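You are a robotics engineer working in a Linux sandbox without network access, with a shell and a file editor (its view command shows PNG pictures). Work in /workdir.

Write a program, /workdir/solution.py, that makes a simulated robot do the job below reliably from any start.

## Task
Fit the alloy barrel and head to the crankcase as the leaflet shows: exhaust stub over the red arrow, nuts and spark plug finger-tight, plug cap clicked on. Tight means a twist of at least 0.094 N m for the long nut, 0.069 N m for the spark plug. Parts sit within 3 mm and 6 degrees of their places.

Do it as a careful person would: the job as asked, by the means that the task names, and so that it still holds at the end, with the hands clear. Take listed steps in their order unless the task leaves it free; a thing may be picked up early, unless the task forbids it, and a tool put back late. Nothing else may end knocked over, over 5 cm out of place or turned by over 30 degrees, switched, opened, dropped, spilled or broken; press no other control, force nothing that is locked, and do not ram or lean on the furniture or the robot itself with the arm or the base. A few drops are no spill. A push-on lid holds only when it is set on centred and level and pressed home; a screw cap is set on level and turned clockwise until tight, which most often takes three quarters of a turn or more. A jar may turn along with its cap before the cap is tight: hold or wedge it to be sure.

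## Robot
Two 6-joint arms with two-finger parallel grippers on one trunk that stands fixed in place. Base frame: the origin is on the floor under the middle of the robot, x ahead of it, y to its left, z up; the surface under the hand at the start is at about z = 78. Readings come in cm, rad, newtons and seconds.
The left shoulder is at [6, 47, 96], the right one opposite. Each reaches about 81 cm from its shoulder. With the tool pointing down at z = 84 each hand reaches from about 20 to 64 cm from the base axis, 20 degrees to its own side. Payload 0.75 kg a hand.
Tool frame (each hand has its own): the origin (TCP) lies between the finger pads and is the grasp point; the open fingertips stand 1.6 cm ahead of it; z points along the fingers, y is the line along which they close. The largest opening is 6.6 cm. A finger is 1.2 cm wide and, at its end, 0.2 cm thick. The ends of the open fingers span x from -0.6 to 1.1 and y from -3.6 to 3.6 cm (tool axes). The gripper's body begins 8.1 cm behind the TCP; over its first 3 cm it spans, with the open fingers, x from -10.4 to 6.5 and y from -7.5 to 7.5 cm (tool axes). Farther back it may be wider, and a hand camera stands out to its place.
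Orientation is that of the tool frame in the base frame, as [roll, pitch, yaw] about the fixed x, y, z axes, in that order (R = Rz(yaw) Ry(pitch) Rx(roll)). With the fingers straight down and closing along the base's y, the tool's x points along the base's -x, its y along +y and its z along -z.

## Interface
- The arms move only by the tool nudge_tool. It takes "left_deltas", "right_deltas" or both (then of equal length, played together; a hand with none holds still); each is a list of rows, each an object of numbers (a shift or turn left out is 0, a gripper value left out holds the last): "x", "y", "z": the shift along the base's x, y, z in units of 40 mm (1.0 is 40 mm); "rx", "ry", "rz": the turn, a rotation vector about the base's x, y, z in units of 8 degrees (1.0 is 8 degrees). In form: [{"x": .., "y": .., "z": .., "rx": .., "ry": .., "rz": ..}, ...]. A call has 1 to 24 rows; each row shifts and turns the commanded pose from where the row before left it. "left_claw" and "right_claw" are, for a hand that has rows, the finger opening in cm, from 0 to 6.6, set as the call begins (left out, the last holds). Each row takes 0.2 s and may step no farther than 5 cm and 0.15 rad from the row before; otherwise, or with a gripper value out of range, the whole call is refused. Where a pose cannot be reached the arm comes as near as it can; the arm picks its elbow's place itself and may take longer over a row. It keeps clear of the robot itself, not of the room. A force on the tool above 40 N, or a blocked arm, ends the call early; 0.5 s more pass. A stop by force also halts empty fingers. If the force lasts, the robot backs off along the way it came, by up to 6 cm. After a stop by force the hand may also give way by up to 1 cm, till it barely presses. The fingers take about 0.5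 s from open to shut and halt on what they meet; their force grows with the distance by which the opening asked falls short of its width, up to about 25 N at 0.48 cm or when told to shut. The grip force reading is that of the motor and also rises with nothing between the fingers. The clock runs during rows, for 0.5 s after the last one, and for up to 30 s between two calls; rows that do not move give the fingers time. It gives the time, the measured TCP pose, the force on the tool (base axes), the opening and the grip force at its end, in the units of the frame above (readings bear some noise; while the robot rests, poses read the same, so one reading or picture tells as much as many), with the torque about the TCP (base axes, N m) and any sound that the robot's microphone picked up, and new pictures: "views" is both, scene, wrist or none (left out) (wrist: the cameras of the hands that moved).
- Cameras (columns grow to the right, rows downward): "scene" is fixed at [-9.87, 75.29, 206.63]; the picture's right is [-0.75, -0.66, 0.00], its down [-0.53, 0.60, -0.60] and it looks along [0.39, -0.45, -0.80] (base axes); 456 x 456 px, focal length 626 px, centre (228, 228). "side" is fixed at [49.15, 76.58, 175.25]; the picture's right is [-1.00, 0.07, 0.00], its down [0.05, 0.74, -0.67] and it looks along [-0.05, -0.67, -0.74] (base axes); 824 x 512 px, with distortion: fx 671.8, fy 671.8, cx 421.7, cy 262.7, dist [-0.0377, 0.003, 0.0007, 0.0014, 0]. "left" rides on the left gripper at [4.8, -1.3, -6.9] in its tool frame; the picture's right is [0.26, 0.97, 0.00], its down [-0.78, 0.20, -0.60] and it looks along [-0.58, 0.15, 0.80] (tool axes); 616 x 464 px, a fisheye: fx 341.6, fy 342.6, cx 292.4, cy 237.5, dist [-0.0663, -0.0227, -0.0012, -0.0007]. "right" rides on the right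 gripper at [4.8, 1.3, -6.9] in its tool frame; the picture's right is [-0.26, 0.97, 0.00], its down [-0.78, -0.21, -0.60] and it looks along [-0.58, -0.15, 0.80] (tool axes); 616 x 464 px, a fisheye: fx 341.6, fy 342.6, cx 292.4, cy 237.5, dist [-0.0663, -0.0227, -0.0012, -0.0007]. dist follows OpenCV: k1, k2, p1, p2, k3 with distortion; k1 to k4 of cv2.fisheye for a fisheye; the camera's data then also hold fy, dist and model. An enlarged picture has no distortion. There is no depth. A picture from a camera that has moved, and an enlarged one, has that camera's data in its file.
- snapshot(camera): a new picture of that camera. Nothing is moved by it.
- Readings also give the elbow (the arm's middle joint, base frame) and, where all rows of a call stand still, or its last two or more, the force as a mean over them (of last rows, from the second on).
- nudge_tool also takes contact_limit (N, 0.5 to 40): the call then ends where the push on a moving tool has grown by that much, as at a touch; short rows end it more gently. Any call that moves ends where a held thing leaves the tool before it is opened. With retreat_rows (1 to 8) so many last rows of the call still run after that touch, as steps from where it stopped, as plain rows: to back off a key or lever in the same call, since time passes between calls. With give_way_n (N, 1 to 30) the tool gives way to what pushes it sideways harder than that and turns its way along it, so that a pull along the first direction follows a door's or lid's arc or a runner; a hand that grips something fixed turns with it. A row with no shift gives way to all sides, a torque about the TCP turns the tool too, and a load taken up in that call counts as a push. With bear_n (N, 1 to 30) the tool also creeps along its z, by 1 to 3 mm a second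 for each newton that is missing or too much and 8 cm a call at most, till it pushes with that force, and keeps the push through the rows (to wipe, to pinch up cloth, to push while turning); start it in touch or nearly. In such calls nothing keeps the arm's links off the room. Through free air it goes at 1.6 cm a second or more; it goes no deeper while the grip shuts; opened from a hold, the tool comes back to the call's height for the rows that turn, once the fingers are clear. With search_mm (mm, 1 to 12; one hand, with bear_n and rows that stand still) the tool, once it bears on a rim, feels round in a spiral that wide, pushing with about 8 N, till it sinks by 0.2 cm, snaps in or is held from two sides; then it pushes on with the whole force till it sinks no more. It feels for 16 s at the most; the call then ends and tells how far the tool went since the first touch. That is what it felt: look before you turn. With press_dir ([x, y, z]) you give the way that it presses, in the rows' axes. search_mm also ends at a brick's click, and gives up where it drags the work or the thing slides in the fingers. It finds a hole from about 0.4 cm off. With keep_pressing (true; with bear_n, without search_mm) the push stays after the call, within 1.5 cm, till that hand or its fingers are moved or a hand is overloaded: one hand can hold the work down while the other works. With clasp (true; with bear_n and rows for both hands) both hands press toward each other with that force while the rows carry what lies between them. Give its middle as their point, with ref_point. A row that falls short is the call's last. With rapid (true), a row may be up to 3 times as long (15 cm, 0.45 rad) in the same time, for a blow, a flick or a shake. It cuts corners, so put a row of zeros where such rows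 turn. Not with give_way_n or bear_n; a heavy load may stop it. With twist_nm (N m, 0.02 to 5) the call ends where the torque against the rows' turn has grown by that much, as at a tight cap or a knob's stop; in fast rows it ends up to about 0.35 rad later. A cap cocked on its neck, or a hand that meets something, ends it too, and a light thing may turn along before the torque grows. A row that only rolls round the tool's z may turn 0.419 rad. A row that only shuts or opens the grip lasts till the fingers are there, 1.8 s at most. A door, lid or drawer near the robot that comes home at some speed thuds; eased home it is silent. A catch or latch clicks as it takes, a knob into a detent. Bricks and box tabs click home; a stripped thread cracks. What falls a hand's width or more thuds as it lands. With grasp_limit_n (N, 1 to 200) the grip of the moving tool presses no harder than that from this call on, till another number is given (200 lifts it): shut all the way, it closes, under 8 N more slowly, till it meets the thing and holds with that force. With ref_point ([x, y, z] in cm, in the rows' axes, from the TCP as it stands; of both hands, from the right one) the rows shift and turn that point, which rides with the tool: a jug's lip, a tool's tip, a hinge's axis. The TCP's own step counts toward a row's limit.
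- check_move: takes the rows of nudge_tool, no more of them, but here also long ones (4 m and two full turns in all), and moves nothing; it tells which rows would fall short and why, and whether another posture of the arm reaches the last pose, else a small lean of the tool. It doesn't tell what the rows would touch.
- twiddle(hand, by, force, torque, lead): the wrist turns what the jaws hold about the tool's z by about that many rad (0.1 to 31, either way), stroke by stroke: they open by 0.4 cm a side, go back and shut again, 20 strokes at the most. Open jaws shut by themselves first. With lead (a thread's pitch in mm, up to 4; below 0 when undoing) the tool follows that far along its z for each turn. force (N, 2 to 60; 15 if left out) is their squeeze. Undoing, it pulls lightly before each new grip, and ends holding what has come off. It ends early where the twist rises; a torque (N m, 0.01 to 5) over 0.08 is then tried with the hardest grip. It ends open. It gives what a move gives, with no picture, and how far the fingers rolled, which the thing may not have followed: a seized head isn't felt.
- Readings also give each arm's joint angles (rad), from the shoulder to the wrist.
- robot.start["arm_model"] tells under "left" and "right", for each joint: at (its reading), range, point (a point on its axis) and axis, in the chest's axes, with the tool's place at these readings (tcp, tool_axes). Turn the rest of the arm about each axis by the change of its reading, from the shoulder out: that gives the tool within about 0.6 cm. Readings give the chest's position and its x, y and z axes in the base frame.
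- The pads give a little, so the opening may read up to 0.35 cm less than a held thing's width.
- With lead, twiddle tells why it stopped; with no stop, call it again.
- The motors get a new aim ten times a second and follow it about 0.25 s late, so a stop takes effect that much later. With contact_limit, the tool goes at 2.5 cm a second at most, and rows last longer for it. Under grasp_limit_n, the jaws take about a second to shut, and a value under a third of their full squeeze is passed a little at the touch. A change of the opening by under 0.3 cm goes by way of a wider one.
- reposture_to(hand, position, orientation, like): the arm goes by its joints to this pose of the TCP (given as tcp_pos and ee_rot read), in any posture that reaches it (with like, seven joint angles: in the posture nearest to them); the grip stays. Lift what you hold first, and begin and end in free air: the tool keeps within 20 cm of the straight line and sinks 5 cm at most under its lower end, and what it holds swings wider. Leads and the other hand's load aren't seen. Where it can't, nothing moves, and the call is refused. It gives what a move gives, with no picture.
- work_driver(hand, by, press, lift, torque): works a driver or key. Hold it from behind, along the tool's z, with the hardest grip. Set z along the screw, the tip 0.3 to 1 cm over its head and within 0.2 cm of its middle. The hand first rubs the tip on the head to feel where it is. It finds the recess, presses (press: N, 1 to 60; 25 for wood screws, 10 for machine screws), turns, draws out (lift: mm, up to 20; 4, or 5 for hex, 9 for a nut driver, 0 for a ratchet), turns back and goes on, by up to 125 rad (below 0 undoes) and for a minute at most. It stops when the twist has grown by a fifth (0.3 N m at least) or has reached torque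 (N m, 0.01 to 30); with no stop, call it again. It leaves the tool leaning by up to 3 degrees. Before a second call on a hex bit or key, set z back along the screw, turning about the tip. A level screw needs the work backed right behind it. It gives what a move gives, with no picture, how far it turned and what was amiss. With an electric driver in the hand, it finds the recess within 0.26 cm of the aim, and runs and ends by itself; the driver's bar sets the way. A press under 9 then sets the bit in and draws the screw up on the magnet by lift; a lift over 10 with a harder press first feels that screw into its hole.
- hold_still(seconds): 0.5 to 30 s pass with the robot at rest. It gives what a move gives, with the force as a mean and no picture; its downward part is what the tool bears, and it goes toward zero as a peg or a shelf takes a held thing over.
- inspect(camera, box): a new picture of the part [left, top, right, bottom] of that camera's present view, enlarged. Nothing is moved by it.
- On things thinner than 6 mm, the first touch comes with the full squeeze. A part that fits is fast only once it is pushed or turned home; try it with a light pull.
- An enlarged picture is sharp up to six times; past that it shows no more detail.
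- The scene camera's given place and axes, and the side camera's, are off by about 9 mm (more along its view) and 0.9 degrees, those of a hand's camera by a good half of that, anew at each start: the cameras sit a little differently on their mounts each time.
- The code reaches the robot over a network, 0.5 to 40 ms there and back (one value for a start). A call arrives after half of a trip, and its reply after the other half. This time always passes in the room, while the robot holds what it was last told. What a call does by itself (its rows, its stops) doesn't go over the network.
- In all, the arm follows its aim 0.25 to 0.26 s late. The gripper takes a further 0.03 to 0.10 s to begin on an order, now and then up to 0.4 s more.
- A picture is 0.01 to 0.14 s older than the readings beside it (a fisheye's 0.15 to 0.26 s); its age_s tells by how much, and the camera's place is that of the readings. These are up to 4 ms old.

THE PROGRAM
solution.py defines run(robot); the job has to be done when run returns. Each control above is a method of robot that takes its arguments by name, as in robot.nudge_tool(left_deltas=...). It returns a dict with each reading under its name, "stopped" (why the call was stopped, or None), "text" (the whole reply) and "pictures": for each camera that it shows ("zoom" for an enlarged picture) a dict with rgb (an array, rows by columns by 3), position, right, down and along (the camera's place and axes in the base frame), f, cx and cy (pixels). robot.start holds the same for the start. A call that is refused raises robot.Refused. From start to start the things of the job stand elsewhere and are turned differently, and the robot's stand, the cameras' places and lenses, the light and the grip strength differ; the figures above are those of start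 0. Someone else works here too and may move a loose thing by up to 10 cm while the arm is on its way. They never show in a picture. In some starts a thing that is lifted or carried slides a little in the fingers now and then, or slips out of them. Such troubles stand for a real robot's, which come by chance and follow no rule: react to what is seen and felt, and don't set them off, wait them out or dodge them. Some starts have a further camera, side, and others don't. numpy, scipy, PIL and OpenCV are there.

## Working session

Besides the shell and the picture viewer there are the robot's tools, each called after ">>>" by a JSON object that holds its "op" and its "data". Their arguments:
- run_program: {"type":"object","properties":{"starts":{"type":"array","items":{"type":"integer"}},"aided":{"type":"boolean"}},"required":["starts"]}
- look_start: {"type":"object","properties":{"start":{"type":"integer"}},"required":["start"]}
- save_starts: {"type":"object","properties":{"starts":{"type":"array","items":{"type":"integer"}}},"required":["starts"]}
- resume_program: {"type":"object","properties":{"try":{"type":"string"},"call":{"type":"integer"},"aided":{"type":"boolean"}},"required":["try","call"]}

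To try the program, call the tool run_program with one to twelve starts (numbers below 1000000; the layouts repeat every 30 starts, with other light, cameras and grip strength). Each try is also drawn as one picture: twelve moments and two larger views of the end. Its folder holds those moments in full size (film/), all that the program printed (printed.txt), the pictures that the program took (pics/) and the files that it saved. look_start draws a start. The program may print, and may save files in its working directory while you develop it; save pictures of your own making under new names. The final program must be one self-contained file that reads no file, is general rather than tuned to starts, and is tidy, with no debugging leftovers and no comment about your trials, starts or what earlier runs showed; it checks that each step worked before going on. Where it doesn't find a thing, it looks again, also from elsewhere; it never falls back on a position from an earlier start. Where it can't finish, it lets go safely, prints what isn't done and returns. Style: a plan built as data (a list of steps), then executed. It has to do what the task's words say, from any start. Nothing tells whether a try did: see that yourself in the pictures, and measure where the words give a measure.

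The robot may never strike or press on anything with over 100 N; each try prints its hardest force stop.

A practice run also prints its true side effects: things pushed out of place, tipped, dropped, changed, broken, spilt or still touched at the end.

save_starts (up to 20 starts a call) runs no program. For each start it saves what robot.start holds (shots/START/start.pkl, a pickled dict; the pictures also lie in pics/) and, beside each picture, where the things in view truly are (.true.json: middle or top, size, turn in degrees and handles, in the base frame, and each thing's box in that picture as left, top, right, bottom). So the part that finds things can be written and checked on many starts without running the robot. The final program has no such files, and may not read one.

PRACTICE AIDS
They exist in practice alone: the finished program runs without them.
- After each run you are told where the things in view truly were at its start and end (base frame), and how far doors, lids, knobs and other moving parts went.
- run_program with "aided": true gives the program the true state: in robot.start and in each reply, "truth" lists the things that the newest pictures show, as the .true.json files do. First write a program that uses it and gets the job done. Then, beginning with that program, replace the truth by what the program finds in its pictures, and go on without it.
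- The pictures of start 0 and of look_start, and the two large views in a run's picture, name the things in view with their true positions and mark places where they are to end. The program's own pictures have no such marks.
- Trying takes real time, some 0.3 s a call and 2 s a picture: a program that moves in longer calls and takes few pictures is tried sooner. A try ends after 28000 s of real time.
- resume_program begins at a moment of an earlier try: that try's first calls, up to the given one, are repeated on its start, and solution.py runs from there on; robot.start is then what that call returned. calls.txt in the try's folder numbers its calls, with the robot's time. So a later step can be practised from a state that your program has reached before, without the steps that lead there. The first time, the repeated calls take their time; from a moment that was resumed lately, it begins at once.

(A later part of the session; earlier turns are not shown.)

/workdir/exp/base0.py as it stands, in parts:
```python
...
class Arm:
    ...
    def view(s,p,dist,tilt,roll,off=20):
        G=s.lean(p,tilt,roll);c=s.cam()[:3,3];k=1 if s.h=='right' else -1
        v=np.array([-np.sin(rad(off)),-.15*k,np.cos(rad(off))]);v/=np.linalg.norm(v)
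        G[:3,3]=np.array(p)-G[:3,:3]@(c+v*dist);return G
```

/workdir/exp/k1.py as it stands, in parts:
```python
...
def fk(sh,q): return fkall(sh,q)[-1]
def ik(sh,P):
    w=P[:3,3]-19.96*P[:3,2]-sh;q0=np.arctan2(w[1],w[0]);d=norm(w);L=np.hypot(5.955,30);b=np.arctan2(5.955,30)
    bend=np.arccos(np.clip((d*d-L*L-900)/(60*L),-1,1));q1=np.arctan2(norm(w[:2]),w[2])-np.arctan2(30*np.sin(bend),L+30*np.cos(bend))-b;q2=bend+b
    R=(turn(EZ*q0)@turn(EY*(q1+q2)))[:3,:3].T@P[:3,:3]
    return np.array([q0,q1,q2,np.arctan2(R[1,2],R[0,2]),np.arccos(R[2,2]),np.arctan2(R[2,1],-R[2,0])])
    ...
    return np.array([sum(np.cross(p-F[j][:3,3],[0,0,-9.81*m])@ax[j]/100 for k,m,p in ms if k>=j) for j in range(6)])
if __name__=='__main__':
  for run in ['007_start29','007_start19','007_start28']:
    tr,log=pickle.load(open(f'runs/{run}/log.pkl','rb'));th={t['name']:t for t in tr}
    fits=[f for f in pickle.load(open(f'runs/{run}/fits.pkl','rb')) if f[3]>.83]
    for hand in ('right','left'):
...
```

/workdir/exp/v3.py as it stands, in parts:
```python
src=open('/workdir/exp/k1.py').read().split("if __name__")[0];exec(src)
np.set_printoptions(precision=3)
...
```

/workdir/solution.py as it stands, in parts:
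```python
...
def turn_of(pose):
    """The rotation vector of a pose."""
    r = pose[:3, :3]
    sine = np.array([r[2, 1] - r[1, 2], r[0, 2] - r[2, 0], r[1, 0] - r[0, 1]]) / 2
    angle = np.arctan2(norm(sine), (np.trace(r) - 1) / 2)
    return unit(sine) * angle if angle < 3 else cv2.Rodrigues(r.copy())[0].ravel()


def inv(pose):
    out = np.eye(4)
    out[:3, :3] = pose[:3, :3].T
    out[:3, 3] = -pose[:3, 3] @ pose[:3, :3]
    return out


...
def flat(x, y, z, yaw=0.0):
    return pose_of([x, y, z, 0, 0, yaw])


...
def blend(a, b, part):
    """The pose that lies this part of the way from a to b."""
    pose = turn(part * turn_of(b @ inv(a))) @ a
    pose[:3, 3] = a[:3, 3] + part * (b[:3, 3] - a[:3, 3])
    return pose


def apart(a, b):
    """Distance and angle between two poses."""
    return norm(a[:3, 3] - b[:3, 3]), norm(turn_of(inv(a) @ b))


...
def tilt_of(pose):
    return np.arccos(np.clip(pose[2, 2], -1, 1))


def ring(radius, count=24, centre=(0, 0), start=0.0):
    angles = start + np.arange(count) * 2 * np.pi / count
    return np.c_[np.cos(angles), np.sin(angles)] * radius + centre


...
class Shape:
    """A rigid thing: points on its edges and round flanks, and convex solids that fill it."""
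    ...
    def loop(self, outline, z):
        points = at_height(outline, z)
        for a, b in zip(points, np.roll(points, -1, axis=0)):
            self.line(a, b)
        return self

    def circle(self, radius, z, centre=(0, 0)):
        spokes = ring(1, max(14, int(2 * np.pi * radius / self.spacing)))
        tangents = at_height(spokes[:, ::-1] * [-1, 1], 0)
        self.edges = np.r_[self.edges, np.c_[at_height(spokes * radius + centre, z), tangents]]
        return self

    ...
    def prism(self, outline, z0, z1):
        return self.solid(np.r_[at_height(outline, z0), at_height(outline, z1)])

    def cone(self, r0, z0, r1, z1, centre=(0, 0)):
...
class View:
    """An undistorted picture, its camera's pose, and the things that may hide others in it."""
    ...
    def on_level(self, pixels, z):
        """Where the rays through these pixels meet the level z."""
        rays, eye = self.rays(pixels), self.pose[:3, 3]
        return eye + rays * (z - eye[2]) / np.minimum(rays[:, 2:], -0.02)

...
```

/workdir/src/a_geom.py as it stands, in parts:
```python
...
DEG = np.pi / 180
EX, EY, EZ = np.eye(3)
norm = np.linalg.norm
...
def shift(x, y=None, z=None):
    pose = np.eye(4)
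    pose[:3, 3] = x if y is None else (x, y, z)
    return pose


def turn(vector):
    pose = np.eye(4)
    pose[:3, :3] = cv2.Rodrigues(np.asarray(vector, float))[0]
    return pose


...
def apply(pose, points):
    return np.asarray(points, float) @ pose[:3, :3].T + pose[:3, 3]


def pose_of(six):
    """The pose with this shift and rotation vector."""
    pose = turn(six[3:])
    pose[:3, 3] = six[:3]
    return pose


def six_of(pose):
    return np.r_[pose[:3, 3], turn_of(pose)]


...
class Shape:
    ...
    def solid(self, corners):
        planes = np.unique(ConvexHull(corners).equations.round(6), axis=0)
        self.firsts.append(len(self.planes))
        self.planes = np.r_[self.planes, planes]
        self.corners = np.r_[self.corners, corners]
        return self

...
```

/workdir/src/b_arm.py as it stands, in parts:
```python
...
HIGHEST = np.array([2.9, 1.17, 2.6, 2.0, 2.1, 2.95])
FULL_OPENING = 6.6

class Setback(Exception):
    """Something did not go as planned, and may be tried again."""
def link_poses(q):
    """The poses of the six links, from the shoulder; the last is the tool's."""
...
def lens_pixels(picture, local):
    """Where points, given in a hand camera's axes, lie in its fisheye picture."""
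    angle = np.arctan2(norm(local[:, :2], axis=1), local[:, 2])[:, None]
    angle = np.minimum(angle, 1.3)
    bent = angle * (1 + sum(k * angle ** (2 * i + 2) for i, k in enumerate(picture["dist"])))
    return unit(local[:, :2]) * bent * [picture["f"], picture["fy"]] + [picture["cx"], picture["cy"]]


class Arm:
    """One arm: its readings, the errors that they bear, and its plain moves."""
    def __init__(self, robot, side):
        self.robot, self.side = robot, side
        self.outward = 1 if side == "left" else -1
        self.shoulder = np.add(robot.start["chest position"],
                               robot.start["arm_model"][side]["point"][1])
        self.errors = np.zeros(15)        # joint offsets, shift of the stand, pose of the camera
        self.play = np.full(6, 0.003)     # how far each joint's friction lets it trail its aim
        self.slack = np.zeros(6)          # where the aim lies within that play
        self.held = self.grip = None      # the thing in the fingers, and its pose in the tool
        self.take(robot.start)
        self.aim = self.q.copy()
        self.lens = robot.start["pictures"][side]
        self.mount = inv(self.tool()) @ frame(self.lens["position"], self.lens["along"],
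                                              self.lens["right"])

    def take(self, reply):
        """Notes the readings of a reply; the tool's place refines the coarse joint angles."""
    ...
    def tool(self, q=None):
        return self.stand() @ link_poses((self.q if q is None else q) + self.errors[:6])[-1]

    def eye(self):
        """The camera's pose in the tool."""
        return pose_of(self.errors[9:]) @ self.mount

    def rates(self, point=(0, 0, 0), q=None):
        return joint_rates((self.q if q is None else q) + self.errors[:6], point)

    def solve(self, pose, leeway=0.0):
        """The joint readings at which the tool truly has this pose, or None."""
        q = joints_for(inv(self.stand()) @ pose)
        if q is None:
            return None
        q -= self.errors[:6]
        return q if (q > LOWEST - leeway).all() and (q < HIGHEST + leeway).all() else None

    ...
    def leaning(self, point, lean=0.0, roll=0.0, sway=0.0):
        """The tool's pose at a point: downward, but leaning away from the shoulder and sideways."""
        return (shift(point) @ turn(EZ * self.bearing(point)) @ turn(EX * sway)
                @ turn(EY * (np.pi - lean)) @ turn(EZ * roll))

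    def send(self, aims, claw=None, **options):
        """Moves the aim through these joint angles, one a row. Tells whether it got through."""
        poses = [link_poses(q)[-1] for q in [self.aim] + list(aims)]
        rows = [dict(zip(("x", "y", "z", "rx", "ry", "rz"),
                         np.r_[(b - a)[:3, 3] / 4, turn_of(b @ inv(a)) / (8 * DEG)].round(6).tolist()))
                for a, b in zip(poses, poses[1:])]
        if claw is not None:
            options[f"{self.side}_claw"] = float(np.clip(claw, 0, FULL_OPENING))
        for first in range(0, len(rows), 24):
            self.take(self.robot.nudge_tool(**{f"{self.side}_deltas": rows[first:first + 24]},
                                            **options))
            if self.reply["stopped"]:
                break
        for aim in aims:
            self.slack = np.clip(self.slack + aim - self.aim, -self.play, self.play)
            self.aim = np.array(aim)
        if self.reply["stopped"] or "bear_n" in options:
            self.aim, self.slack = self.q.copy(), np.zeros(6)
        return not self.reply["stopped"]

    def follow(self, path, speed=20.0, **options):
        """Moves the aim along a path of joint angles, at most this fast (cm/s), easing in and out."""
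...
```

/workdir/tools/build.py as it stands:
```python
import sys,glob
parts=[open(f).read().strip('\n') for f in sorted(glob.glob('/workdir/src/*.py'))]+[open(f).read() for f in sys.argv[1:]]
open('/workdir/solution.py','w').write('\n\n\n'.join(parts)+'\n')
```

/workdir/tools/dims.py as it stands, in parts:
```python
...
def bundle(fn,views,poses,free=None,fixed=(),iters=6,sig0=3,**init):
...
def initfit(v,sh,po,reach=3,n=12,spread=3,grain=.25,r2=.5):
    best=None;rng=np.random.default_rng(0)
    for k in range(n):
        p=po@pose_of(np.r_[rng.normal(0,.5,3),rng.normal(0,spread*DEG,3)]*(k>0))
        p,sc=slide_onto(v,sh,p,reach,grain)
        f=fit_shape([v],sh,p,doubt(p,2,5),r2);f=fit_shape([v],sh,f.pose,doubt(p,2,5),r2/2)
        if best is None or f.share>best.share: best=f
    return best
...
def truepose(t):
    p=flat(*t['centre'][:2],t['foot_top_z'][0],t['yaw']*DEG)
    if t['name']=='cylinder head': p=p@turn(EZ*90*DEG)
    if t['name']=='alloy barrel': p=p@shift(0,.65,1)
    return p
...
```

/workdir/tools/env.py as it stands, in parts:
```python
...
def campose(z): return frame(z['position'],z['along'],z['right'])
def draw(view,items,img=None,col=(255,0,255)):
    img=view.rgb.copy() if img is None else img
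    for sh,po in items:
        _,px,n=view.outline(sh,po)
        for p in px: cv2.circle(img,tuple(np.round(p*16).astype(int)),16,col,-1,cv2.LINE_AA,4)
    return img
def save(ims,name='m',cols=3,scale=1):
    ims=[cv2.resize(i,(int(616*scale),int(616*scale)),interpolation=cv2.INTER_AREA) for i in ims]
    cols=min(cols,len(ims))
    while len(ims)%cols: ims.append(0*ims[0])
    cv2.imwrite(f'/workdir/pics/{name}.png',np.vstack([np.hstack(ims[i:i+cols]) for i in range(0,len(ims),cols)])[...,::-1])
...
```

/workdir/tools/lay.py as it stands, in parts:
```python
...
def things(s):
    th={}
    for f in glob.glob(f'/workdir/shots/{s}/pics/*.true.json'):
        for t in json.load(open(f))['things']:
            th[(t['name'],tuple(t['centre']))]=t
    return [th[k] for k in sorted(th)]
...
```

View /workdir/pics/p.png

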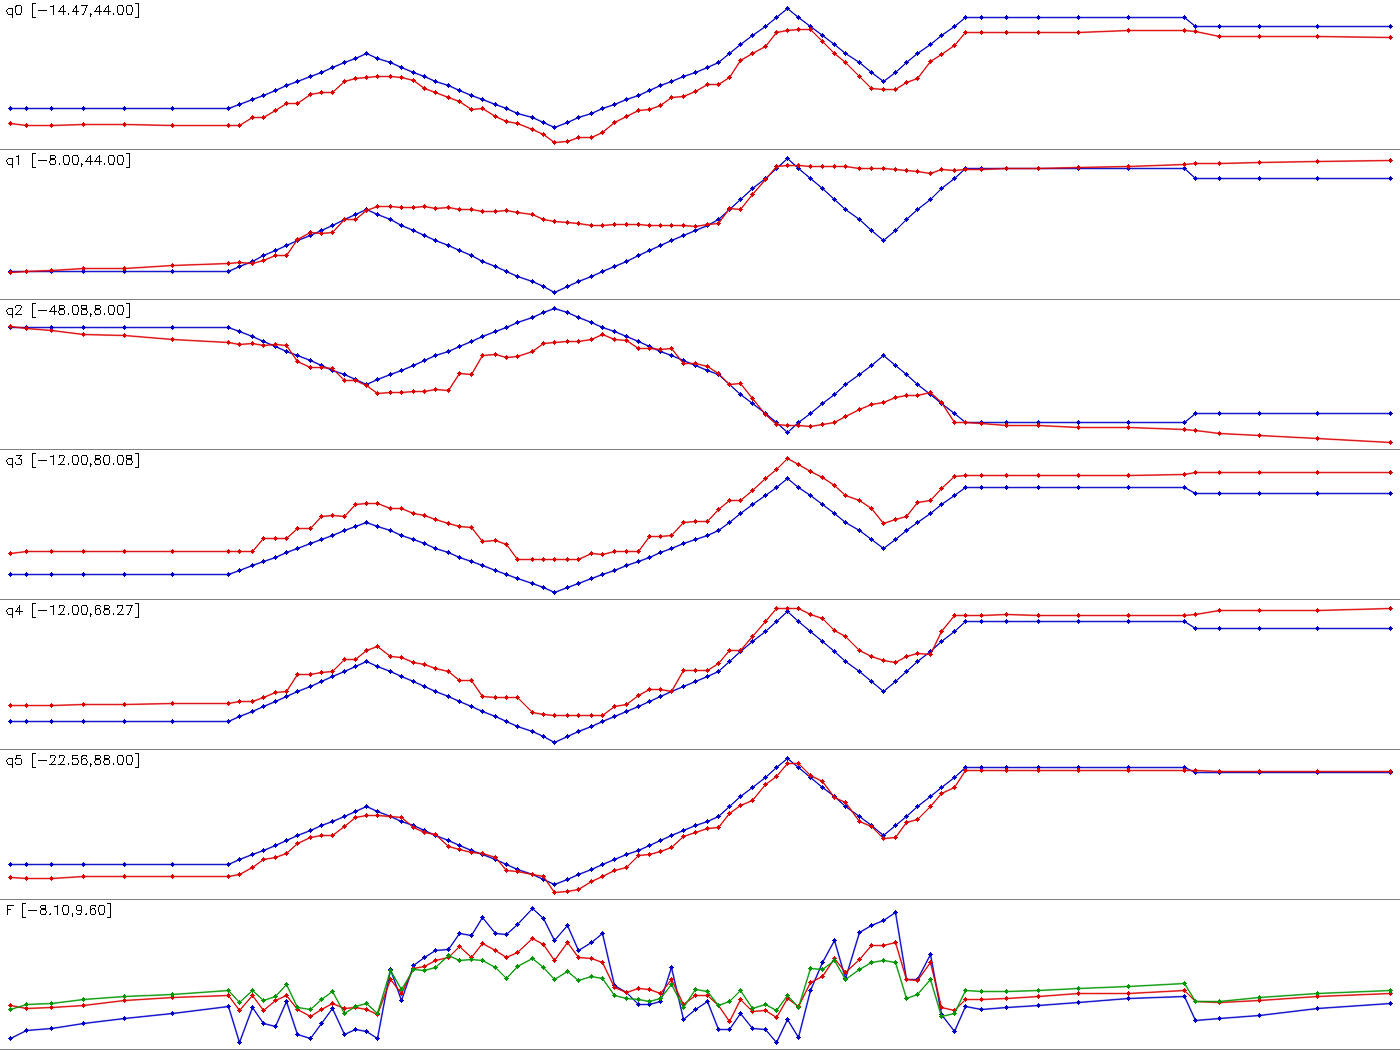

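View /workdir/pics/m.png

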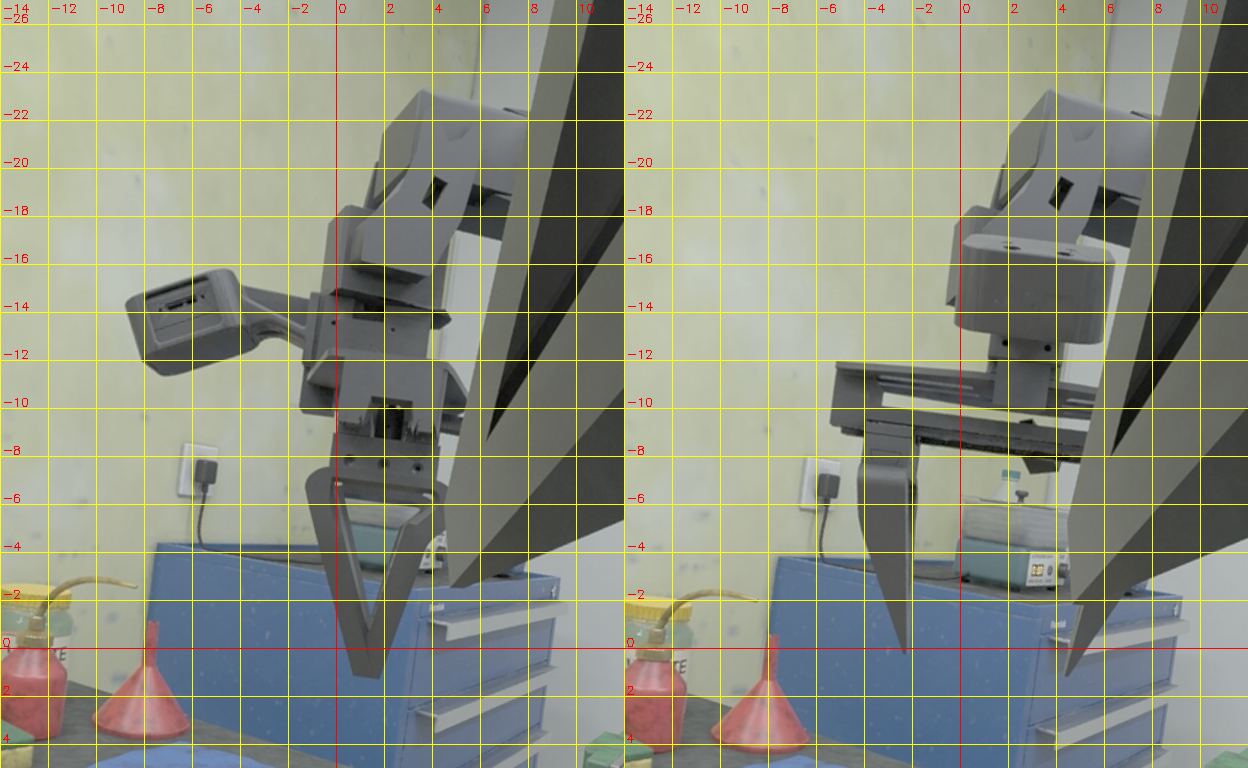

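View /workdir/pics/m2.png

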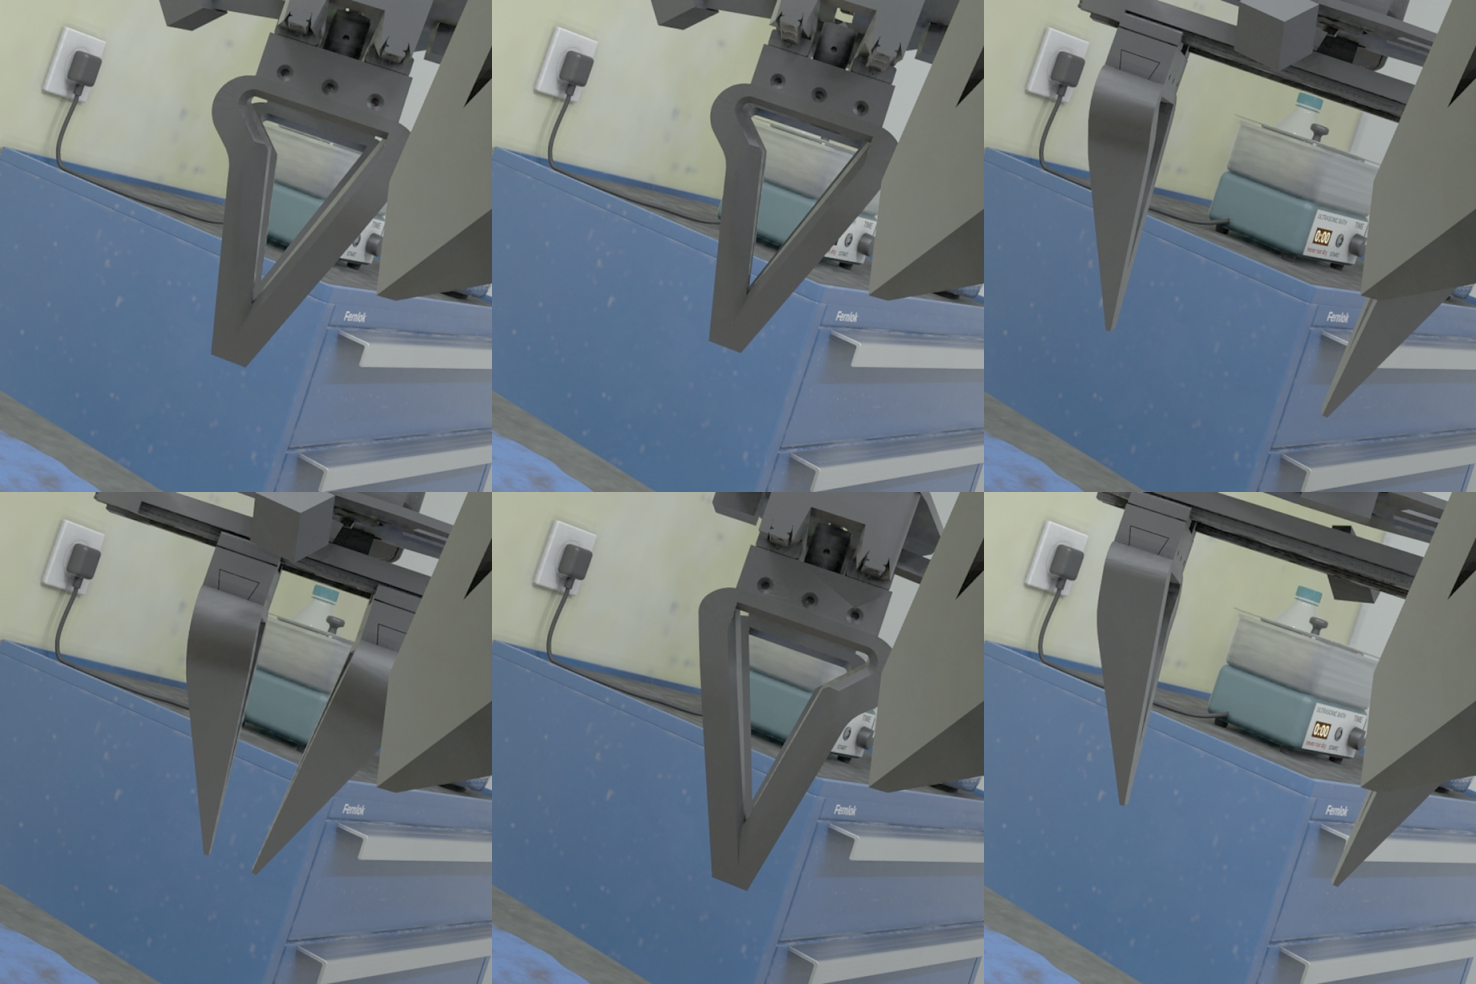

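```bash
cd /workdir; cat > exp/e9.py <<'E'
import pickle,os,time
np.set_printoptions(suppress=True,linewidth=190,precision=2)
def run(robot):
    R,L=Arm(robot,'right'),Arm(robot,'left');rng=np.random.default_rng(0)
    for a in (R,L): a.follow([a.solve(a.leaning([30,25*a.outward,112],10*DEG))])
    pt=np.array([0,0,3.5]);pos=lambda: apply(R.tool(),pt)
    for name,J,kick,rows in [('plain',[3,4],0,[0]),('kick15',[3,4],.015,[1,0]),('kick30',[3,4],.03,[1,0]),('kick20slow',[3,4],.02,[1,.4,0]),('dither',[3,4],.012,[1,-.6,.3,0]),('main',[0,2],.02,[1,0])]:
        E=[]
        for k in range(4):
            P=np.array([46,-24,104])+rng.normal(0,1,3)
            R.follow([R.solve(R.leaning(P+[0,0,3])),R.solve(R.leaning(P))],8)
            tgt=pos()+np.r_[rng.uniform(-.25,.25,2),0];es=[]
            for i in range(7):
                e=(tgt-pos())[:2];d=np.zeros(6);d[J]=np.linalg.solve(R.rates(pt)[:2][:,J],e)*(1 if i<2 else .6)
                kk=np.zeros(6);kk[J]=kick;a=R.aim+d
                R.send([a+kk*r for r in rows]);es.append(norm((tgt-pos())[:2])*10)
            E.append(es)
        E=np.array(E);print(name,'rms by iter',np.sqrt((E**2).mean(0)),'late<.35:',(E[:,2:]<.35).mean())
    for k in range(2):
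      R.follow([R.solve(R.leaning(P+[0,0,3])),R.solve(R.leaning(P))],8);p0=pos();out=[]
      for i in range(8):
        R.send([R.aim+[0,.005,0,0,0,0]] if k==0 else [R.solve(shift(0,0,-.25)@R.tool(R.aim))]);out.append((pos()-p0)*10)
      print(np.array(out).T)
E
python tools/build.py exp/e9.py
```

```text
(no output)
```

>>> {"op": "run_program", "data": {"starts": [4,19,28]}}

```text
start 4: the program ran to its end; ended at 229 s after 212 calls; force stops 0; side effects: none; picture: runs/009_start4/film.png
truly, at the start (base frame, cm): crankcase middle [56.3, 0.3, 89.2], turned 13.0 degrees; base gasket middle [41.2, 21.5, 80.1], turned -84.0 degrees; alloy barrel middle [58.2, -20.7, 83.2], turned 44.0 degrees; copper head gasket middle [55.0, 21.0, 80.0], turned -98.0 degrees; cylinder head middle [41.8, -16.0, 80.7], turned -85.0 degrees; long nut middle [56.3, 30.6, 80.7], turned 87.0 degrees; long nut middle [46.8, 35.2, 80.7], turned -37.0 degrees; long nut middle [32.4, 13.0, 79.5], turned 7.0 degrees; long nut middle [43.1, -7.4, 80.7], turned 167.0 degrees; spark plug middle [50.1, 39.2, 81.2], turned 6.0 degrees; plug cap middle [39.3, 9.9, 81.7], turned 36.0 degrees; engine parts board middle [49.0, 4.0, 79.3], turned -90.0 degrees
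truly, at the end (base frame, cm): crankcase middle [56.3, 0.3, 89.2], turned 13.0 degrees; base gasket middle [41.2, 21.5, 80.1], turned -84.0 degrees; alloy barrel middle [58.2, -20.7, 83.2], turned 44.0 degrees; copper head gasket middle [55.0, 21.0, 80.0], turned -98.0 degrees; cylinder head middle [41.8, -16.0, 80.7], turned -85.0 degrees; long nut middle [56.3, 30.6, 80.7], turned 87.0 degrees; long nut middle [46.8, 35.2, 80.7], turned -37.0 degrees; long nut middle [32.4, 13.0, 79.5], turned 7.0 degrees; long nut middle [43.1, -7.4, 80.7], turned 167.0 degrees; spark plug middle [50.1, 39.2, 81.2], turned 6.0 degrees; plug cap middle [39.3, 9.9, 81.7], turned 36.0 degrees; engine parts board middle [49.0, 4.0, 79.3], turned -90.0 degrees; vice jaw middle [32.0, -59.0, 85.0], slid to 0.0 (shut 0.0, open 8.0); rag middle [70.8, -50.2, 78.3], its own corners [[59.7, -40.2, 78.3], [60.6, -60.6, 78.3], [81.1, -59.8, 78.3], [80.3, -39.4, 78.4]], 100% lying open
truly, parts that move: vice jaw slides from 0 (shut) to 80 (open) mm: 0 at the start, 0 to 0 on the way, 0 at the end; vice screw bar turns from 0 (shut) to 200 (open) degrees: 0 at the start, 0 to 0 on the way, 0 at the end
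plain rms by iter [1.28 0.81 0.92 0.7  0.53 0.54 1.05] late<.35: 0.25
kick15 rms by iter [2.18 1.01 0.65 0.36 0.58 0.53 1.03] late<.35: 0.45
kick30 rms by iter [2.21 0.92 0.69 1.18 0.89 1.19 1.44] late<.35: 0.05
kick20slow rms by iter [2.05 0.6  1.16 0.6  1.25 0.89 0.66] late<.35: 0.1
dither rms by iter [1.7  0.98 0.59 0.39 0.79 0.49 0.98] late<.35: 0.3
main rms by iter [2.64 1.42 0.66 0.72 0.77 0.78 0.93] late<.35: 0.15
[[  0.67   0.75   0.64   0.35   0.18   0.22   0.25   0.56]
 [  0.23   0.22   0.21   0.53   0.42   0.44   0.53   0.36]
 [ -0.62  -1.33  -1.52  -6.28  -6.59 -10.56 -12.48 -14.7 ]]
[[ -0.19   0.14  -0.33  -0.1    0.26  -0.35  -0.43  -0.45]
 [ -0.37   0.03  -0.28  -0.11  -0.18  -0.33  -0.32  -0.32]
 [ -2.54  -4.08  -7.3   -8.79 -10.65 -13.29 -16.02 -18.01]]

start 19: the program ran to its end; ended at 228 s after 212 calls; force stops 0; side effects: none; picture: runs/009_start19/film.png
truly, at the start (base frame, cm): crankcase middle [54.0, -1.0, 89.2], turned -90.0 degrees; base gasket middle [41.2, 16.5, 80.1], turned -84.0 degrees; alloy barrel middle [58.7, -29.7, 83.2], turned 85.0 degrees; copper head gasket middle [55.0, 16.0, 80.0], turned -98.0 degrees; cylinder head middle [37.8, -22.4, 80.7], turned 35.0 degrees; long nut middle [57.5, -10.9, 80.7], turned 132.0 degrees; long nut middle [34.7, -5.5, 79.5], turned 87.0 degrees; long nut middle [64.1, 0.6, 79.5], turned 125.0 degrees; long nut middle [33.8, 4.9, 78.7], turned 119.0 degrees; spark plug middle [50.7, 35.0, 81.2], turned -122.0 degrees; plug cap middle [35.8, 29.3, 81.7], turned -58.0 degrees; engine parts board middle [49.0, -1.0, 79.3], turned -90.0 degrees
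truly, at the end (base frame, cm): crankcase middle [54.0, -1.0, 89.2], turned -90.0 degrees; base gasket middle [41.2, 16.5, 80.1], turned -84.0 degrees; alloy barrel middle [58.7, -29.7, 83.2], turned 85.0 degrees; copper head gasket middle [55.0, 16.0, 80.0], turned -98.0 degrees; cylinder head middle [37.8, -22.4, 80.7], turned 35.0 degrees; long nut middle [57.5, -10.9, 80.7], turned 132.0 degrees; long nut middle [34.7, -5.5, 79.5], turned 87.0 degrees; long nut middle [64.1, 0.6, 79.5], turned 125.0 degrees; long nut middle [33.8, 4.9, 78.7], turned 119.0 degrees; spark plug middle [50.7, 35.0, 81.2], turned -122.0 degrees; plug cap middle [35.8, 29.3, 81.7], turned -58.0 degrees; engine parts board middle [49.0, -1.0, 79.3], turned -90.0 degrees
plain rms by iter [1.57 0.86 0.66 0.99 1.08 0.97 0.94] late<.35: 0.1
kick15 rms by iter [1.76 1.64 0.63 1.22 0.85 1.27 0.7 ] late<.35: 0.1
kick30 rms by iter [1.82 1.32 1.27 0.76 0.48 0.67 0.97] late<.35: 0.2
kick20slow rms by iter [1.9  1.37 1.09 0.78 0.78 1.1  1.03] late<.35: 0.2
dither rms by iter [1.15 0.71 0.49 0.68 0.92 0.69 0.7 ] late<.35: 0.15
main rms by iter [1.74 0.72 1.06 1.37 0.66 1.33 1.22] late<.35: 0.1
[[  0.29   0.5    0.4   -0.09   0.25  -0.48  -0.59   0.61]
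 [  0.09  -0.09   0.48   0.14   0.18  -0.15  -0.12   0.46]
 [ -0.19  -0.29  -1.86  -6.57  -7.63 -12.06 -12.91 -13.16]]
[[  0.23   0.03  -0.4   -0.74  -0.23  -0.36  -0.36  -0.37]
 [  0.22  -0.03  -0.19  -0.59  -0.23   0.03   0.08  -0.1 ]
 [ -2.56  -4.66  -6.94  -9.61  -9.95 -12.58 -14.96 -17.02]]

start 28: the program ran to its end; ended at 230 s after 212 calls; force stops 0; side effects: none; picture: runs/009_start28/film.png
truly, at the start (base frame, cm): crankcase middle [54.0, -16.0, 89.2], turned -90.0 degrees; base gasket middle [41.2, 1.5, 80.1], turned -84.0 degrees; alloy barrel middle [57.8, -36.4, 83.2], turned -78.0 degrees; copper head gasket middle [55.0, 1.0, 80.0], turned -98.0 degrees; cylinder head middle [41.6, -43.3, 80.7], turned 86.0 degrees; long nut middle [33.4, 10.9, 79.5], turned 144.0 degrees; long nut middle [38.0, -11.3, 80.7], turned -128.0 degrees; long nut middle [41.7, -24.1, 80.7], turned 134.0 degrees; long nut middle [63.9, -23.2, 79.5], turned 102.0 degrees; spark plug middle [56.2, 16.0, 81.2], turned 163.0 degrees; plug cap middle [49.4, 20.3, 80.5], turned 15.0 degrees; engine parts board middle [49.0, -16.0, 79.3], turned -90.0 degrees
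truly, at the end (base frame, cm): crankcase middle [54.0, -16.0, 89.2], turned -90.0 degrees; base gasket middle [41.2, 1.5, 80.1], turned -84.0 degrees; alloy barrel middle [57.8, -36.4, 83.2], turned -78.0 degrees; copper head gasket middle [55.0, 1.0, 80.0], turned -98.0 degrees; cylinder head middle [41.6, -43.3, 80.7], turned 86.0 degrees; long nut middle [33.4, 10.9, 79.5], turned 144.0 degrees; long nut middle [38.0, -11.3, 80.7], turned -128.0 degrees; long nut middle [41.7, -24.1, 80.7], turned 134.0 degrees; long nut middle [63.9, -23.2, 79.5], turned 102.0 degrees; spark plug middle [56.2, 16.0, 81.2], turned 163.0 degrees; plug cap middle [49.4, 20.3, 80.5], turned 15.0 degrees; engine parts board middle [49.0, -16.0, 79.3], turned -90.0 degrees
plain rms by iter [1.52 0.76 0.77 0.55 0.95 0.87 0.88] late<.35: 0.25
kick15 rms by iter [2.18 1.52 1.14 1.43 0.48 0.89 0.88] late<.35: 0.15
kick30 rms by iter [2.46 1.12 1.73 1.04 0.61 1.01 1.23] late<.35: 0.1
kick20slow rms by iter [1.24 0.87 1.11 1.04 0.79 1.08 1.44] late<.35: 0.15
dither rms by iter [1.09 0.64 0.64 0.75 0.85 0.45 0.74] late<.35: 0.15
main rms by iter [3.19 2.05 1.37 1.16 1.14 0.99 0.81] late<.35: 0.05
[[ -0.01  -0.93  -0.82  -0.78  -0.99  -0.67  -1.88  -1.39]
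 [  0.32  -0.21  -0.02   0.32   0.06   0.31  -0.44  -0.06]
 [ -0.63  -1.65  -1.8   -2.75  -7.71  -7.95 -13.54 -13.62]]
[[ -0.06   0.06  -0.06   0.36  -0.17   0.3   -0.59  -0.19]
 [  0.02  -0.05  -0.06   0.04  -0.19   0.19   0.08   0.55]
 [ -2.43  -4.93  -8.34 -10.18 -13.3  -14.76 -18.03 -20.04]]
```

```bash
cd /workdir; export OMP_NUM_THREADS=1 OPENBLAS_NUM_THREADS=1; python - <<'E'
s=open('src/b_arm.py').read()
a=s.index('    def send(self');s=s[:a]+'''    def send(self, goals, claw=None, **options):
        """Moves through these joint angles, one a row, taking up the play of joints that turn back.
        Tells whether it got through."""
        last, poses = self.q, [link_poses(self.q + self.slack)[-1]]
        for goal in goals:
            self.slack, last = np.clip(self.slack + 2 * (goal - last), -PLAY, PLAY), goal
            poses.append(link_poses(goal + self.slack)[-1])
        rows = [dict(zip(("x", "y", "z", "rx", "ry", "rz"),
                         np.r_[(b - a)[:3, 3] / 4, turn_of(b @ inv(a)) / (8 * DEG)].round(6).tolist()))
                for a, b in zip(poses, poses[1:])]
        if claw is not None:
            options[f"{self.side}_claw"] = float(np.clip(claw, 0, FULL_OPENING))
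        for first in range(0, len(rows), 24):
            self.take(self.robot.nudge_tool(**{f"{self.side}_deltas": rows[first:first + 24]},
                                            **options))
            if self.reply["stopped"]:
                self.slack = np.zeros(6)
                return False
        return True

    def stay(self, rows=1, **options):
        return self.send([self.q] * rows, **options)

    def follow(self, path, speed=18.0, **options):
        """Moves along a path of joint angles, at most this fast (cm/s), easing in and out."""
        corners = np.array([self.q] + list(path))
        dense = np.concatenate([np.linspace(a, b, int(np.abs(b - a).max() / 0.05) + 1, endpoint=False)
                                for a, b in zip(corners, corners[1:])] + [corners[-1:]])
        poses = [link_poses(q)[-1] for q in dense]
        steps = np.array([apart(a, b) for a, b in zip(poses, poses[1:])]) / [0.2 * speed, 0.118]
        steps = np.maximum(steps.max(axis=1), np.abs(np.diff(dense, axis=0)).max(axis=1) / 0.2)
        gone = np.r_[0, np.cumsum(steps + 1e-9)]
        for count in itertools.count(1):
            paces = np.minimum(1, 0.5 * np.minimum(np.arange(count) + 1, count - np.arange(count)))
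            if paces.sum() >= gone[-1]:
                break
        marks = np.cumsum(paces) / paces.sum() * gone[-1]
        return self.send(np.array([np.interp(marks, gone, joint) for joint in dense.T]).T, **options)

    def line(self, start, end, leeway=0.0):
        """The joint angles along the straight way between two poses, or None."""
        length, angle = apart(start, end)
        parts = np.linspace(0, 1, int(max(length / 1.5, angle / 0.15)) + 2)[1:]
        path = [self.solve(blend(start, end, part), leeway) for part in parts]
        if any(q is None for q in path) or np.abs(np.diff(path, axis=0)).max(initial=0) > 1:
            return None
        return path

    def straight(self, pose, speed=8.0, **options):
        path = self.line(self.tool(), pose, leeway=0.05)
        if path is None:
            raise Setback(f"the {self.side} arm cannot reach far enough")
        return self.follow(path, speed, **options)

    def settle(self, pose, within=0.06, point=(0, 0, 0), tries=12):
        """Works against the joints' friction till a point of the tool is this near to its goal.
        The last millimetres sideways are left to the wrist, whose joints stick least."""
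        for attempt in range(tries):
            tool = self.tool()
            miss = np.r_[apply(pose, point) - apply(tool, point), turn_of(pose @ inv(tool))]
            rough = abs(miss[2]) > 0.1 + within + 0.03 * attempt or norm(miss[3:]) > (
                0.008 + 0.06 * within + 0.002 * attempt)
            if not rough and norm(miss[:2]) < within:
                return True
            step, rates = np.zeros(6), self.rates(point)
            if rough or norm(miss[:2]) > 0.3:
                step = np.linalg.solve(rates, miss)
            else:
                step[3:5] = np.linalg.solve(rates[:2, 3:5], miss[:2]) * 0.6
            self.follow([self.q + step * min(1, 0.15 / np.abs(step).max())], speed=8.0)
        return False

    def look(self, point, radius):
        """An enlarged picture, by this hand's camera, of a ball round a point; None if out of view."""
        camera = self.tool() @ self.eye()
        local = apply(inv(camera), point)
        middle = lens_pixels(self.lens, local[None])[0]
        size = np.array(self.lens["rgb"].shape[1::-1])
        if (middle < 5).any() or (middle > size - 5).any():
            return None
        half = np.clip(np.arctan(radius / norm(local)) * self.lens["f"], 35, 170)
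        box = np.r_[np.maximum(middle - half, 0), np.minimum(middle + half, size)]
        picture = self.robot.inspect(camera=self.side, box=box.round().astype(int).tolist())
        return View(picture["pictures"]["zoom"], camera, [(fingers(self.opening), self.tool())])
'''
s=s.replace('''        self.play = np.full(6, 0.003)     # how far each joint's friction lets it trail its aim
        self.slack = np.zeros(6)          # where the aim lies within that play
''','''        self.slack = np.zeros(6)          # where each joint's aim lies within its play
''').replace('''        self.aim = self.q.copy()
''','').replace('FULL_OPENING = 6.6','''PLAY = np.array([0.001, 0.009, 0.004, 0.001, 0.001, 0.001])     # by which friction holds a joint back
FULL_OPENING = 6.6''')
open('src/b_arm.py','w').write(s)
E
cat > exp/d9.py <<'E'
exec(open('/workdir/tools/dims.py').read())
np.set_printoptions(suppress=True,linewidth=170,precision=2)
log=pickle.load(open('runs/005_start17/log.pkl','rb'))
sys.path.insert(0,'tools');import lay
th=lay.things(17)
def plug(rt=.5,z1=1.25,rw=.8,z2=1.45,rn=.7,z3=2.1,rx=.924,z4=3.1,rc=.55,rc2=.53,z5=5.4,rc3=.4,z6=5.6,rm=.27,top=6.4):
    s=Shape(.12).cone(rt,0.1,rt,z1).cone(rw,z1,rw,z2).circle(rw,z1).cone(rn,z2,rn,z3).cone(rc,z4,rc2,z5).cone(rc2,z5,rc3,z6).circle(rc3,z6).cone(rm,z6,rm,top-.1).circle(rm-.05,top).circle(rc,z4)
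    h=ring(rx,6);s.loop(h,z4).loop(h,z3).prism(h,z3,z4)
    for p in h: s.line([*p,z3],[*p,z4])
    return s
def cap(rs=1.,z1=.8,rb=.88,z2=3.8,rt=.45,top=5.):
    return Shape(.12).cone(rs,0,rs,z1).circle(rs,0).circle(rs,z1).cone(rb,z1,rb,z2).cone(rb,z2,rt,top).circle(rt,top)
def nut(r=.75,top=3.,hole=.35):
    h=ring(r,6);s=Shape(.12).loop(h,0).loop(h,top).prism(h,0,top).circle(hole,top)
    for p in h: s.line([*p,0],[*p,top])
    return s
ims=[]
for tag,name,fn in (('plug','spark plug',plug),('cap','plug cap',cap),('nut','long nut',nut)):
    V=[View(z,campose(z)) for z in log if z['tag']==tag];P=[]
    for v in V:
        c=v.on_level([308,308],81)[0];t=min((t for t in th if t['name']==name),key=lambda t:norm(np.array(t['centre'])-c))
        fs=[initfit(v,fn(),flat(*t['centre'][:2],t['foot_top_z'][0],(t['yaw']+d)*DEG),3,8,3,.1,.25) for d in (0,30)]
        f=max(fs,key=lambda f:f.share);print(tag,[x.share for x in fs],t['size']);P.append(f.pose)
    sh,par=bundle(fn,V,P,fixed=('top',),iters=10,sig0=8)
    ims+=[draw(v,[(sh,p)]) for v,p in zip(V,P)];print([tilt_of(p)/DEG for p in P])
save(ims,'m',3,.85)
E
python exp/d9.py
```

```text
plug [np.float64(0.7830188679245284), np.float64(0.6495327102803738)] [1.8, 1.6, 6.4]
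plug [np.float64(0.7415254237288136), np.float64(0.7415254237288136)] [1.8, 1.6, 6.4]
plug rt=0.514, z1=1.236(±0.09), rw=0.835(±0.02), z2=1.450(±0.18), rn=0.805(±0.02), z3=1.847(±0.08), rx=0.964(±0.02), z4=2.762(±0.07), rc=0.585, rc2=0.578, z5=5.176(±0.18), rc3=0.578, z6=5.298(±0.02), rm=0.299 match 0.68
[np.float64(0.7772457051345304), np.float64(0.8611948092807254)]
cap [np.float64(0.9580838323353293), np.float64(0.9523809523809523)] [2.1, 2.0, 5.0]
cap [np.float64(0.7751479289940828), np.float64(0.7602339181286549)] [2.1, 2.0, 5.0]
cap rs=1.013, z1=0.815, rb=0.867, z2=3.955, rt=0.447 match 0.75
[np.float64(2.364718877242409), np.float64(0.6972833152897886)]
nut [np.float64(0.9310344827586207), np.float64(0.6628571428571428)] [1.3, 1.5, 3.0]
nut [np.float64(0.9244186046511628), np.float64(0.9244186046511628)] [1.3, 1.5, 3.0]
nut r=0.760, hole=0.343 match 0.73
[np.float64(2.5223673577275796), np.float64(0.8724535122767703)]
```

View /workdir/pics/m.png

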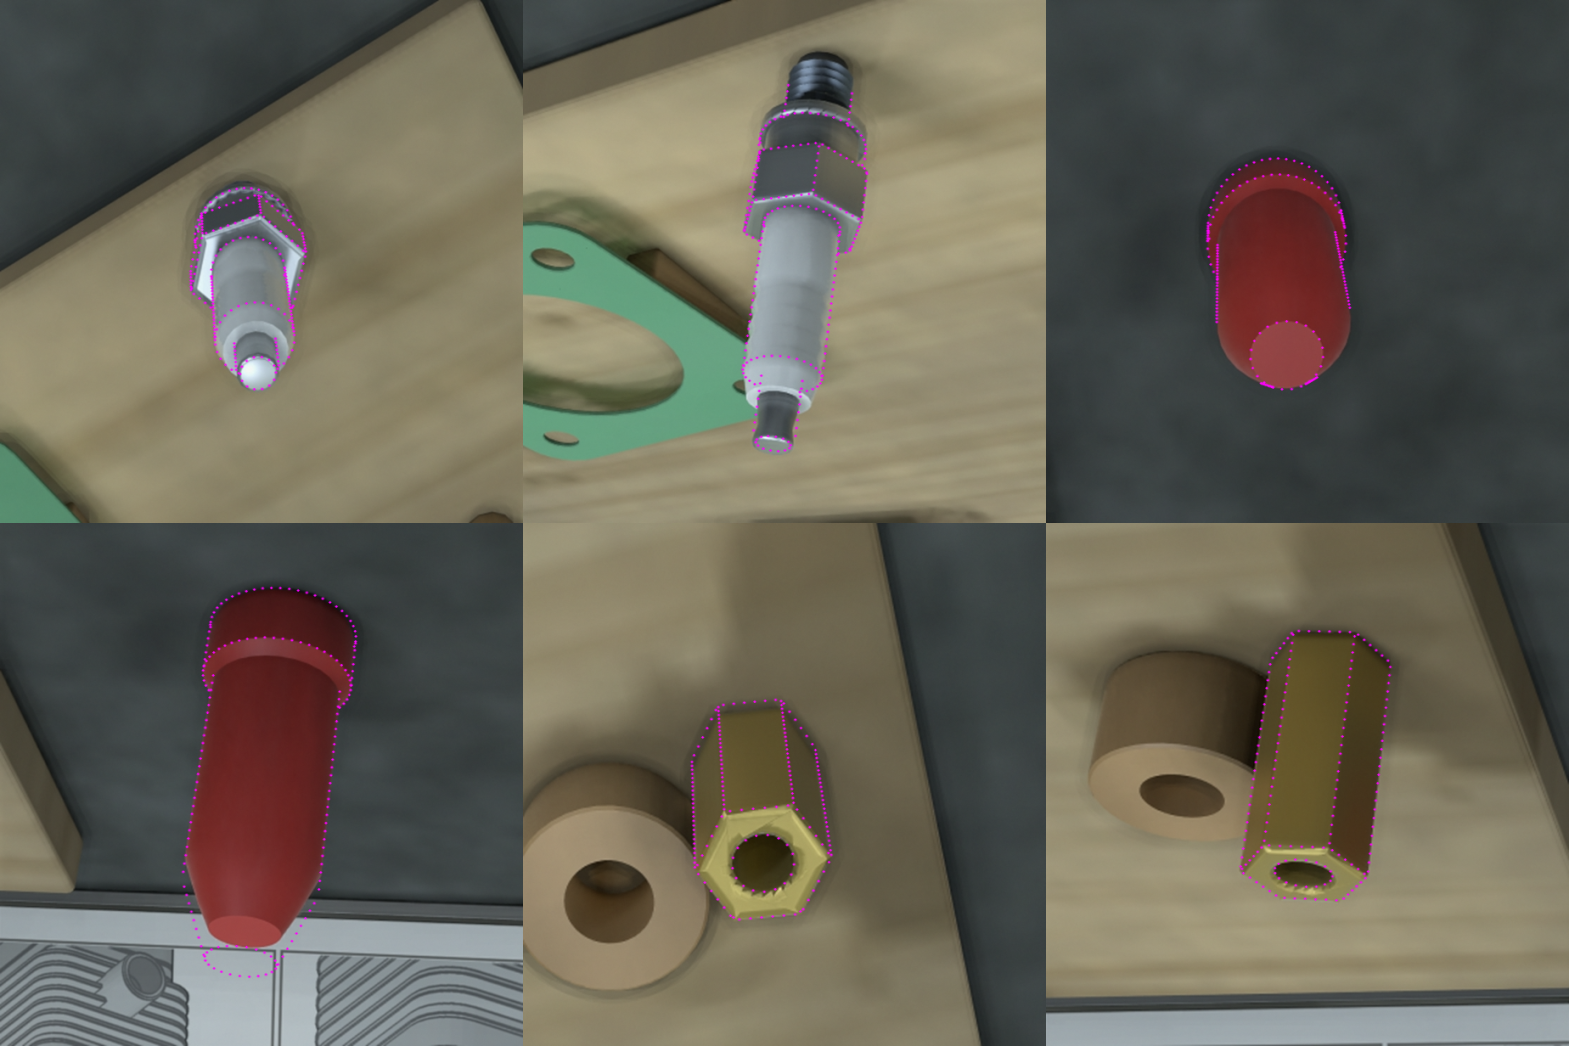

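```bash
cd /workdir; export OMP_NUM_THREADS=1 OPENBLAS_NUM_THREADS=1; cat > exp/d10.py <<'E'
src=open('/workdir/exp/k1.py').read().split("if __name__")[0];exec(src)
np.set_printoptions(precision=3)
def fingers(w,x0=-.35,x1=.65,s0=.305,s1=.25,splay=.09,t0=.15,so=.37,y0=0.,tip=1.6,hx=.1,hz=-.6):
    s=Shape(.12)
    for k in(1,-1):
        c=lambda d,x,out: [x0-s0*d if x==0 else x1+s1*d,k*(w/2+y0+(t0+so*d if out else splay*d)),tip-d]
        s.solid(np.array([c(d,x,o) for d in(0,5) for x in(0,1) for o in(0,1)]))
        s.line(c(0,0,0),c(0,1,0)).line(c(0,0,1),c(0,1,1)).line(c(0,1,0),c(0,1,1)).line(c(0,0,0),c(4,0,0)).line(c(0,1,0),c(4,1,0)).line(c(0,1,1),c(4,1,1))
    return s
sets=[]
for run in ['007_start29','007_start19','007_start28']:
    tr,log=pickle.load(open(f'runs/{run}/log.pkl','rb'));th={t['name']:t for t in tr}
    fits=[f for f in pickle.load(open(f'runs/{run}/fits.pkl','rb')) if f[3]>.83]
    for hand in ('right','left'):
        sh=np.array([6,47 if hand=='left' else -47,96.]);D=[]
        X=pose_of([4.78,1.26,-6.94,-.4485,-.5823,1.7595] if hand=='right' else [4.78,-1.26,-6.94,-.543,-.4191,1.264])
        for i,p,I,s in fits:
            z=log[i]
            if z['hand']!=hand: continue
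            if run[-2:]=='28' and hand=='right' and i>7 and z['tag']=='crankcase': continue
            if hand=='right' and i>38: continue
            cov=np.linalg.inv(I)*9+np.diag([.01]*3+[.0007]*3)**2
            D.append((z['tag'],ik(sh,z['pose']),inv(campose(z))@p,np.linalg.cholesky(np.linalg.inv(cov)).T))
        tags=sorted({d[0] for d in D})
        def res(x):
            r=[]
            for tag,q,rel,W in D:
                k=15+4*tags.index(tag);o=flat(*x[k:k+3])@truepose(th[tag])@turn(EZ*x[k+3]*DEG)
                r.append(W@six_of(inv(fk(sh+x[12:15],q+x[:6]*DEG)@pose_of(np.r_[x[6:9],x[9:12]*DEG])@X@rel)@o))
            return np.r_[np.concatenate(r),x[:15]/3,x[11]*100,x[15:]/np.tile([.04,.04,.03,.3],len(tags))]
        x=least_squares(res,np.zeros(15+4*len(tags)),loss='cauchy',f_scale=3,max_nfev=25).x
        C=pose_of(np.r_[x[6:9],x[9:12]*DEG])@X;print(run,hand,x[:15])
        sets.append((X,C,[z for z in log if z['tag']=='fingers' and z['hand']==hand]))
pickle.dump(sets,open('exp/fsets.pkl','wb'))
save([draw(View(F[k],C),[(fingers(F[k]['w']),np.eye(4))]) for X,C,F in sets for k in (2,)],'m',3,.85)
E
python exp/d10.py
```

```text
007_start29 right [-1.061 -0.305  0.088  3.149 -2.057  2.555  0.061 -0.251  1.023  0.245  0.731  0.266 -0.7   -0.185 -0.117]
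007_start29 left [-0.38   0.161 -0.447  1.026 -0.142  0.389  0.197  0.295 -0.619  0.088 -0.105  0.    -0.223 -0.035 -0.147]
007_start19 right [ 0.864  0.191 -0.479 -3.15  -2.572 -3.338 -0.779 -0.314  0.187 -0.596  0.466 -0.622 -1.044  0.266 -0.451]
007_start19 left [ 0.355 -0.01  -0.339 -1.05   0.624  0.354  0.389  0.071 -0.344  0.265 -0.166  0.     0.058  0.035 -0.211]
007_start28 right [-0.677 -0.164  0.522  1.02   2.66   2.676  0.922 -0.526 -0.267  0.523  0.196  0.     1.04   0.233  0.038]
007_start28 left [-0.116  0.01  -0.577  1.077 -0.18  -2.353 -0.282  0.164 -0.739  0.137 -0.124 -0.07  -0.456 -0.254 -0.302]
```

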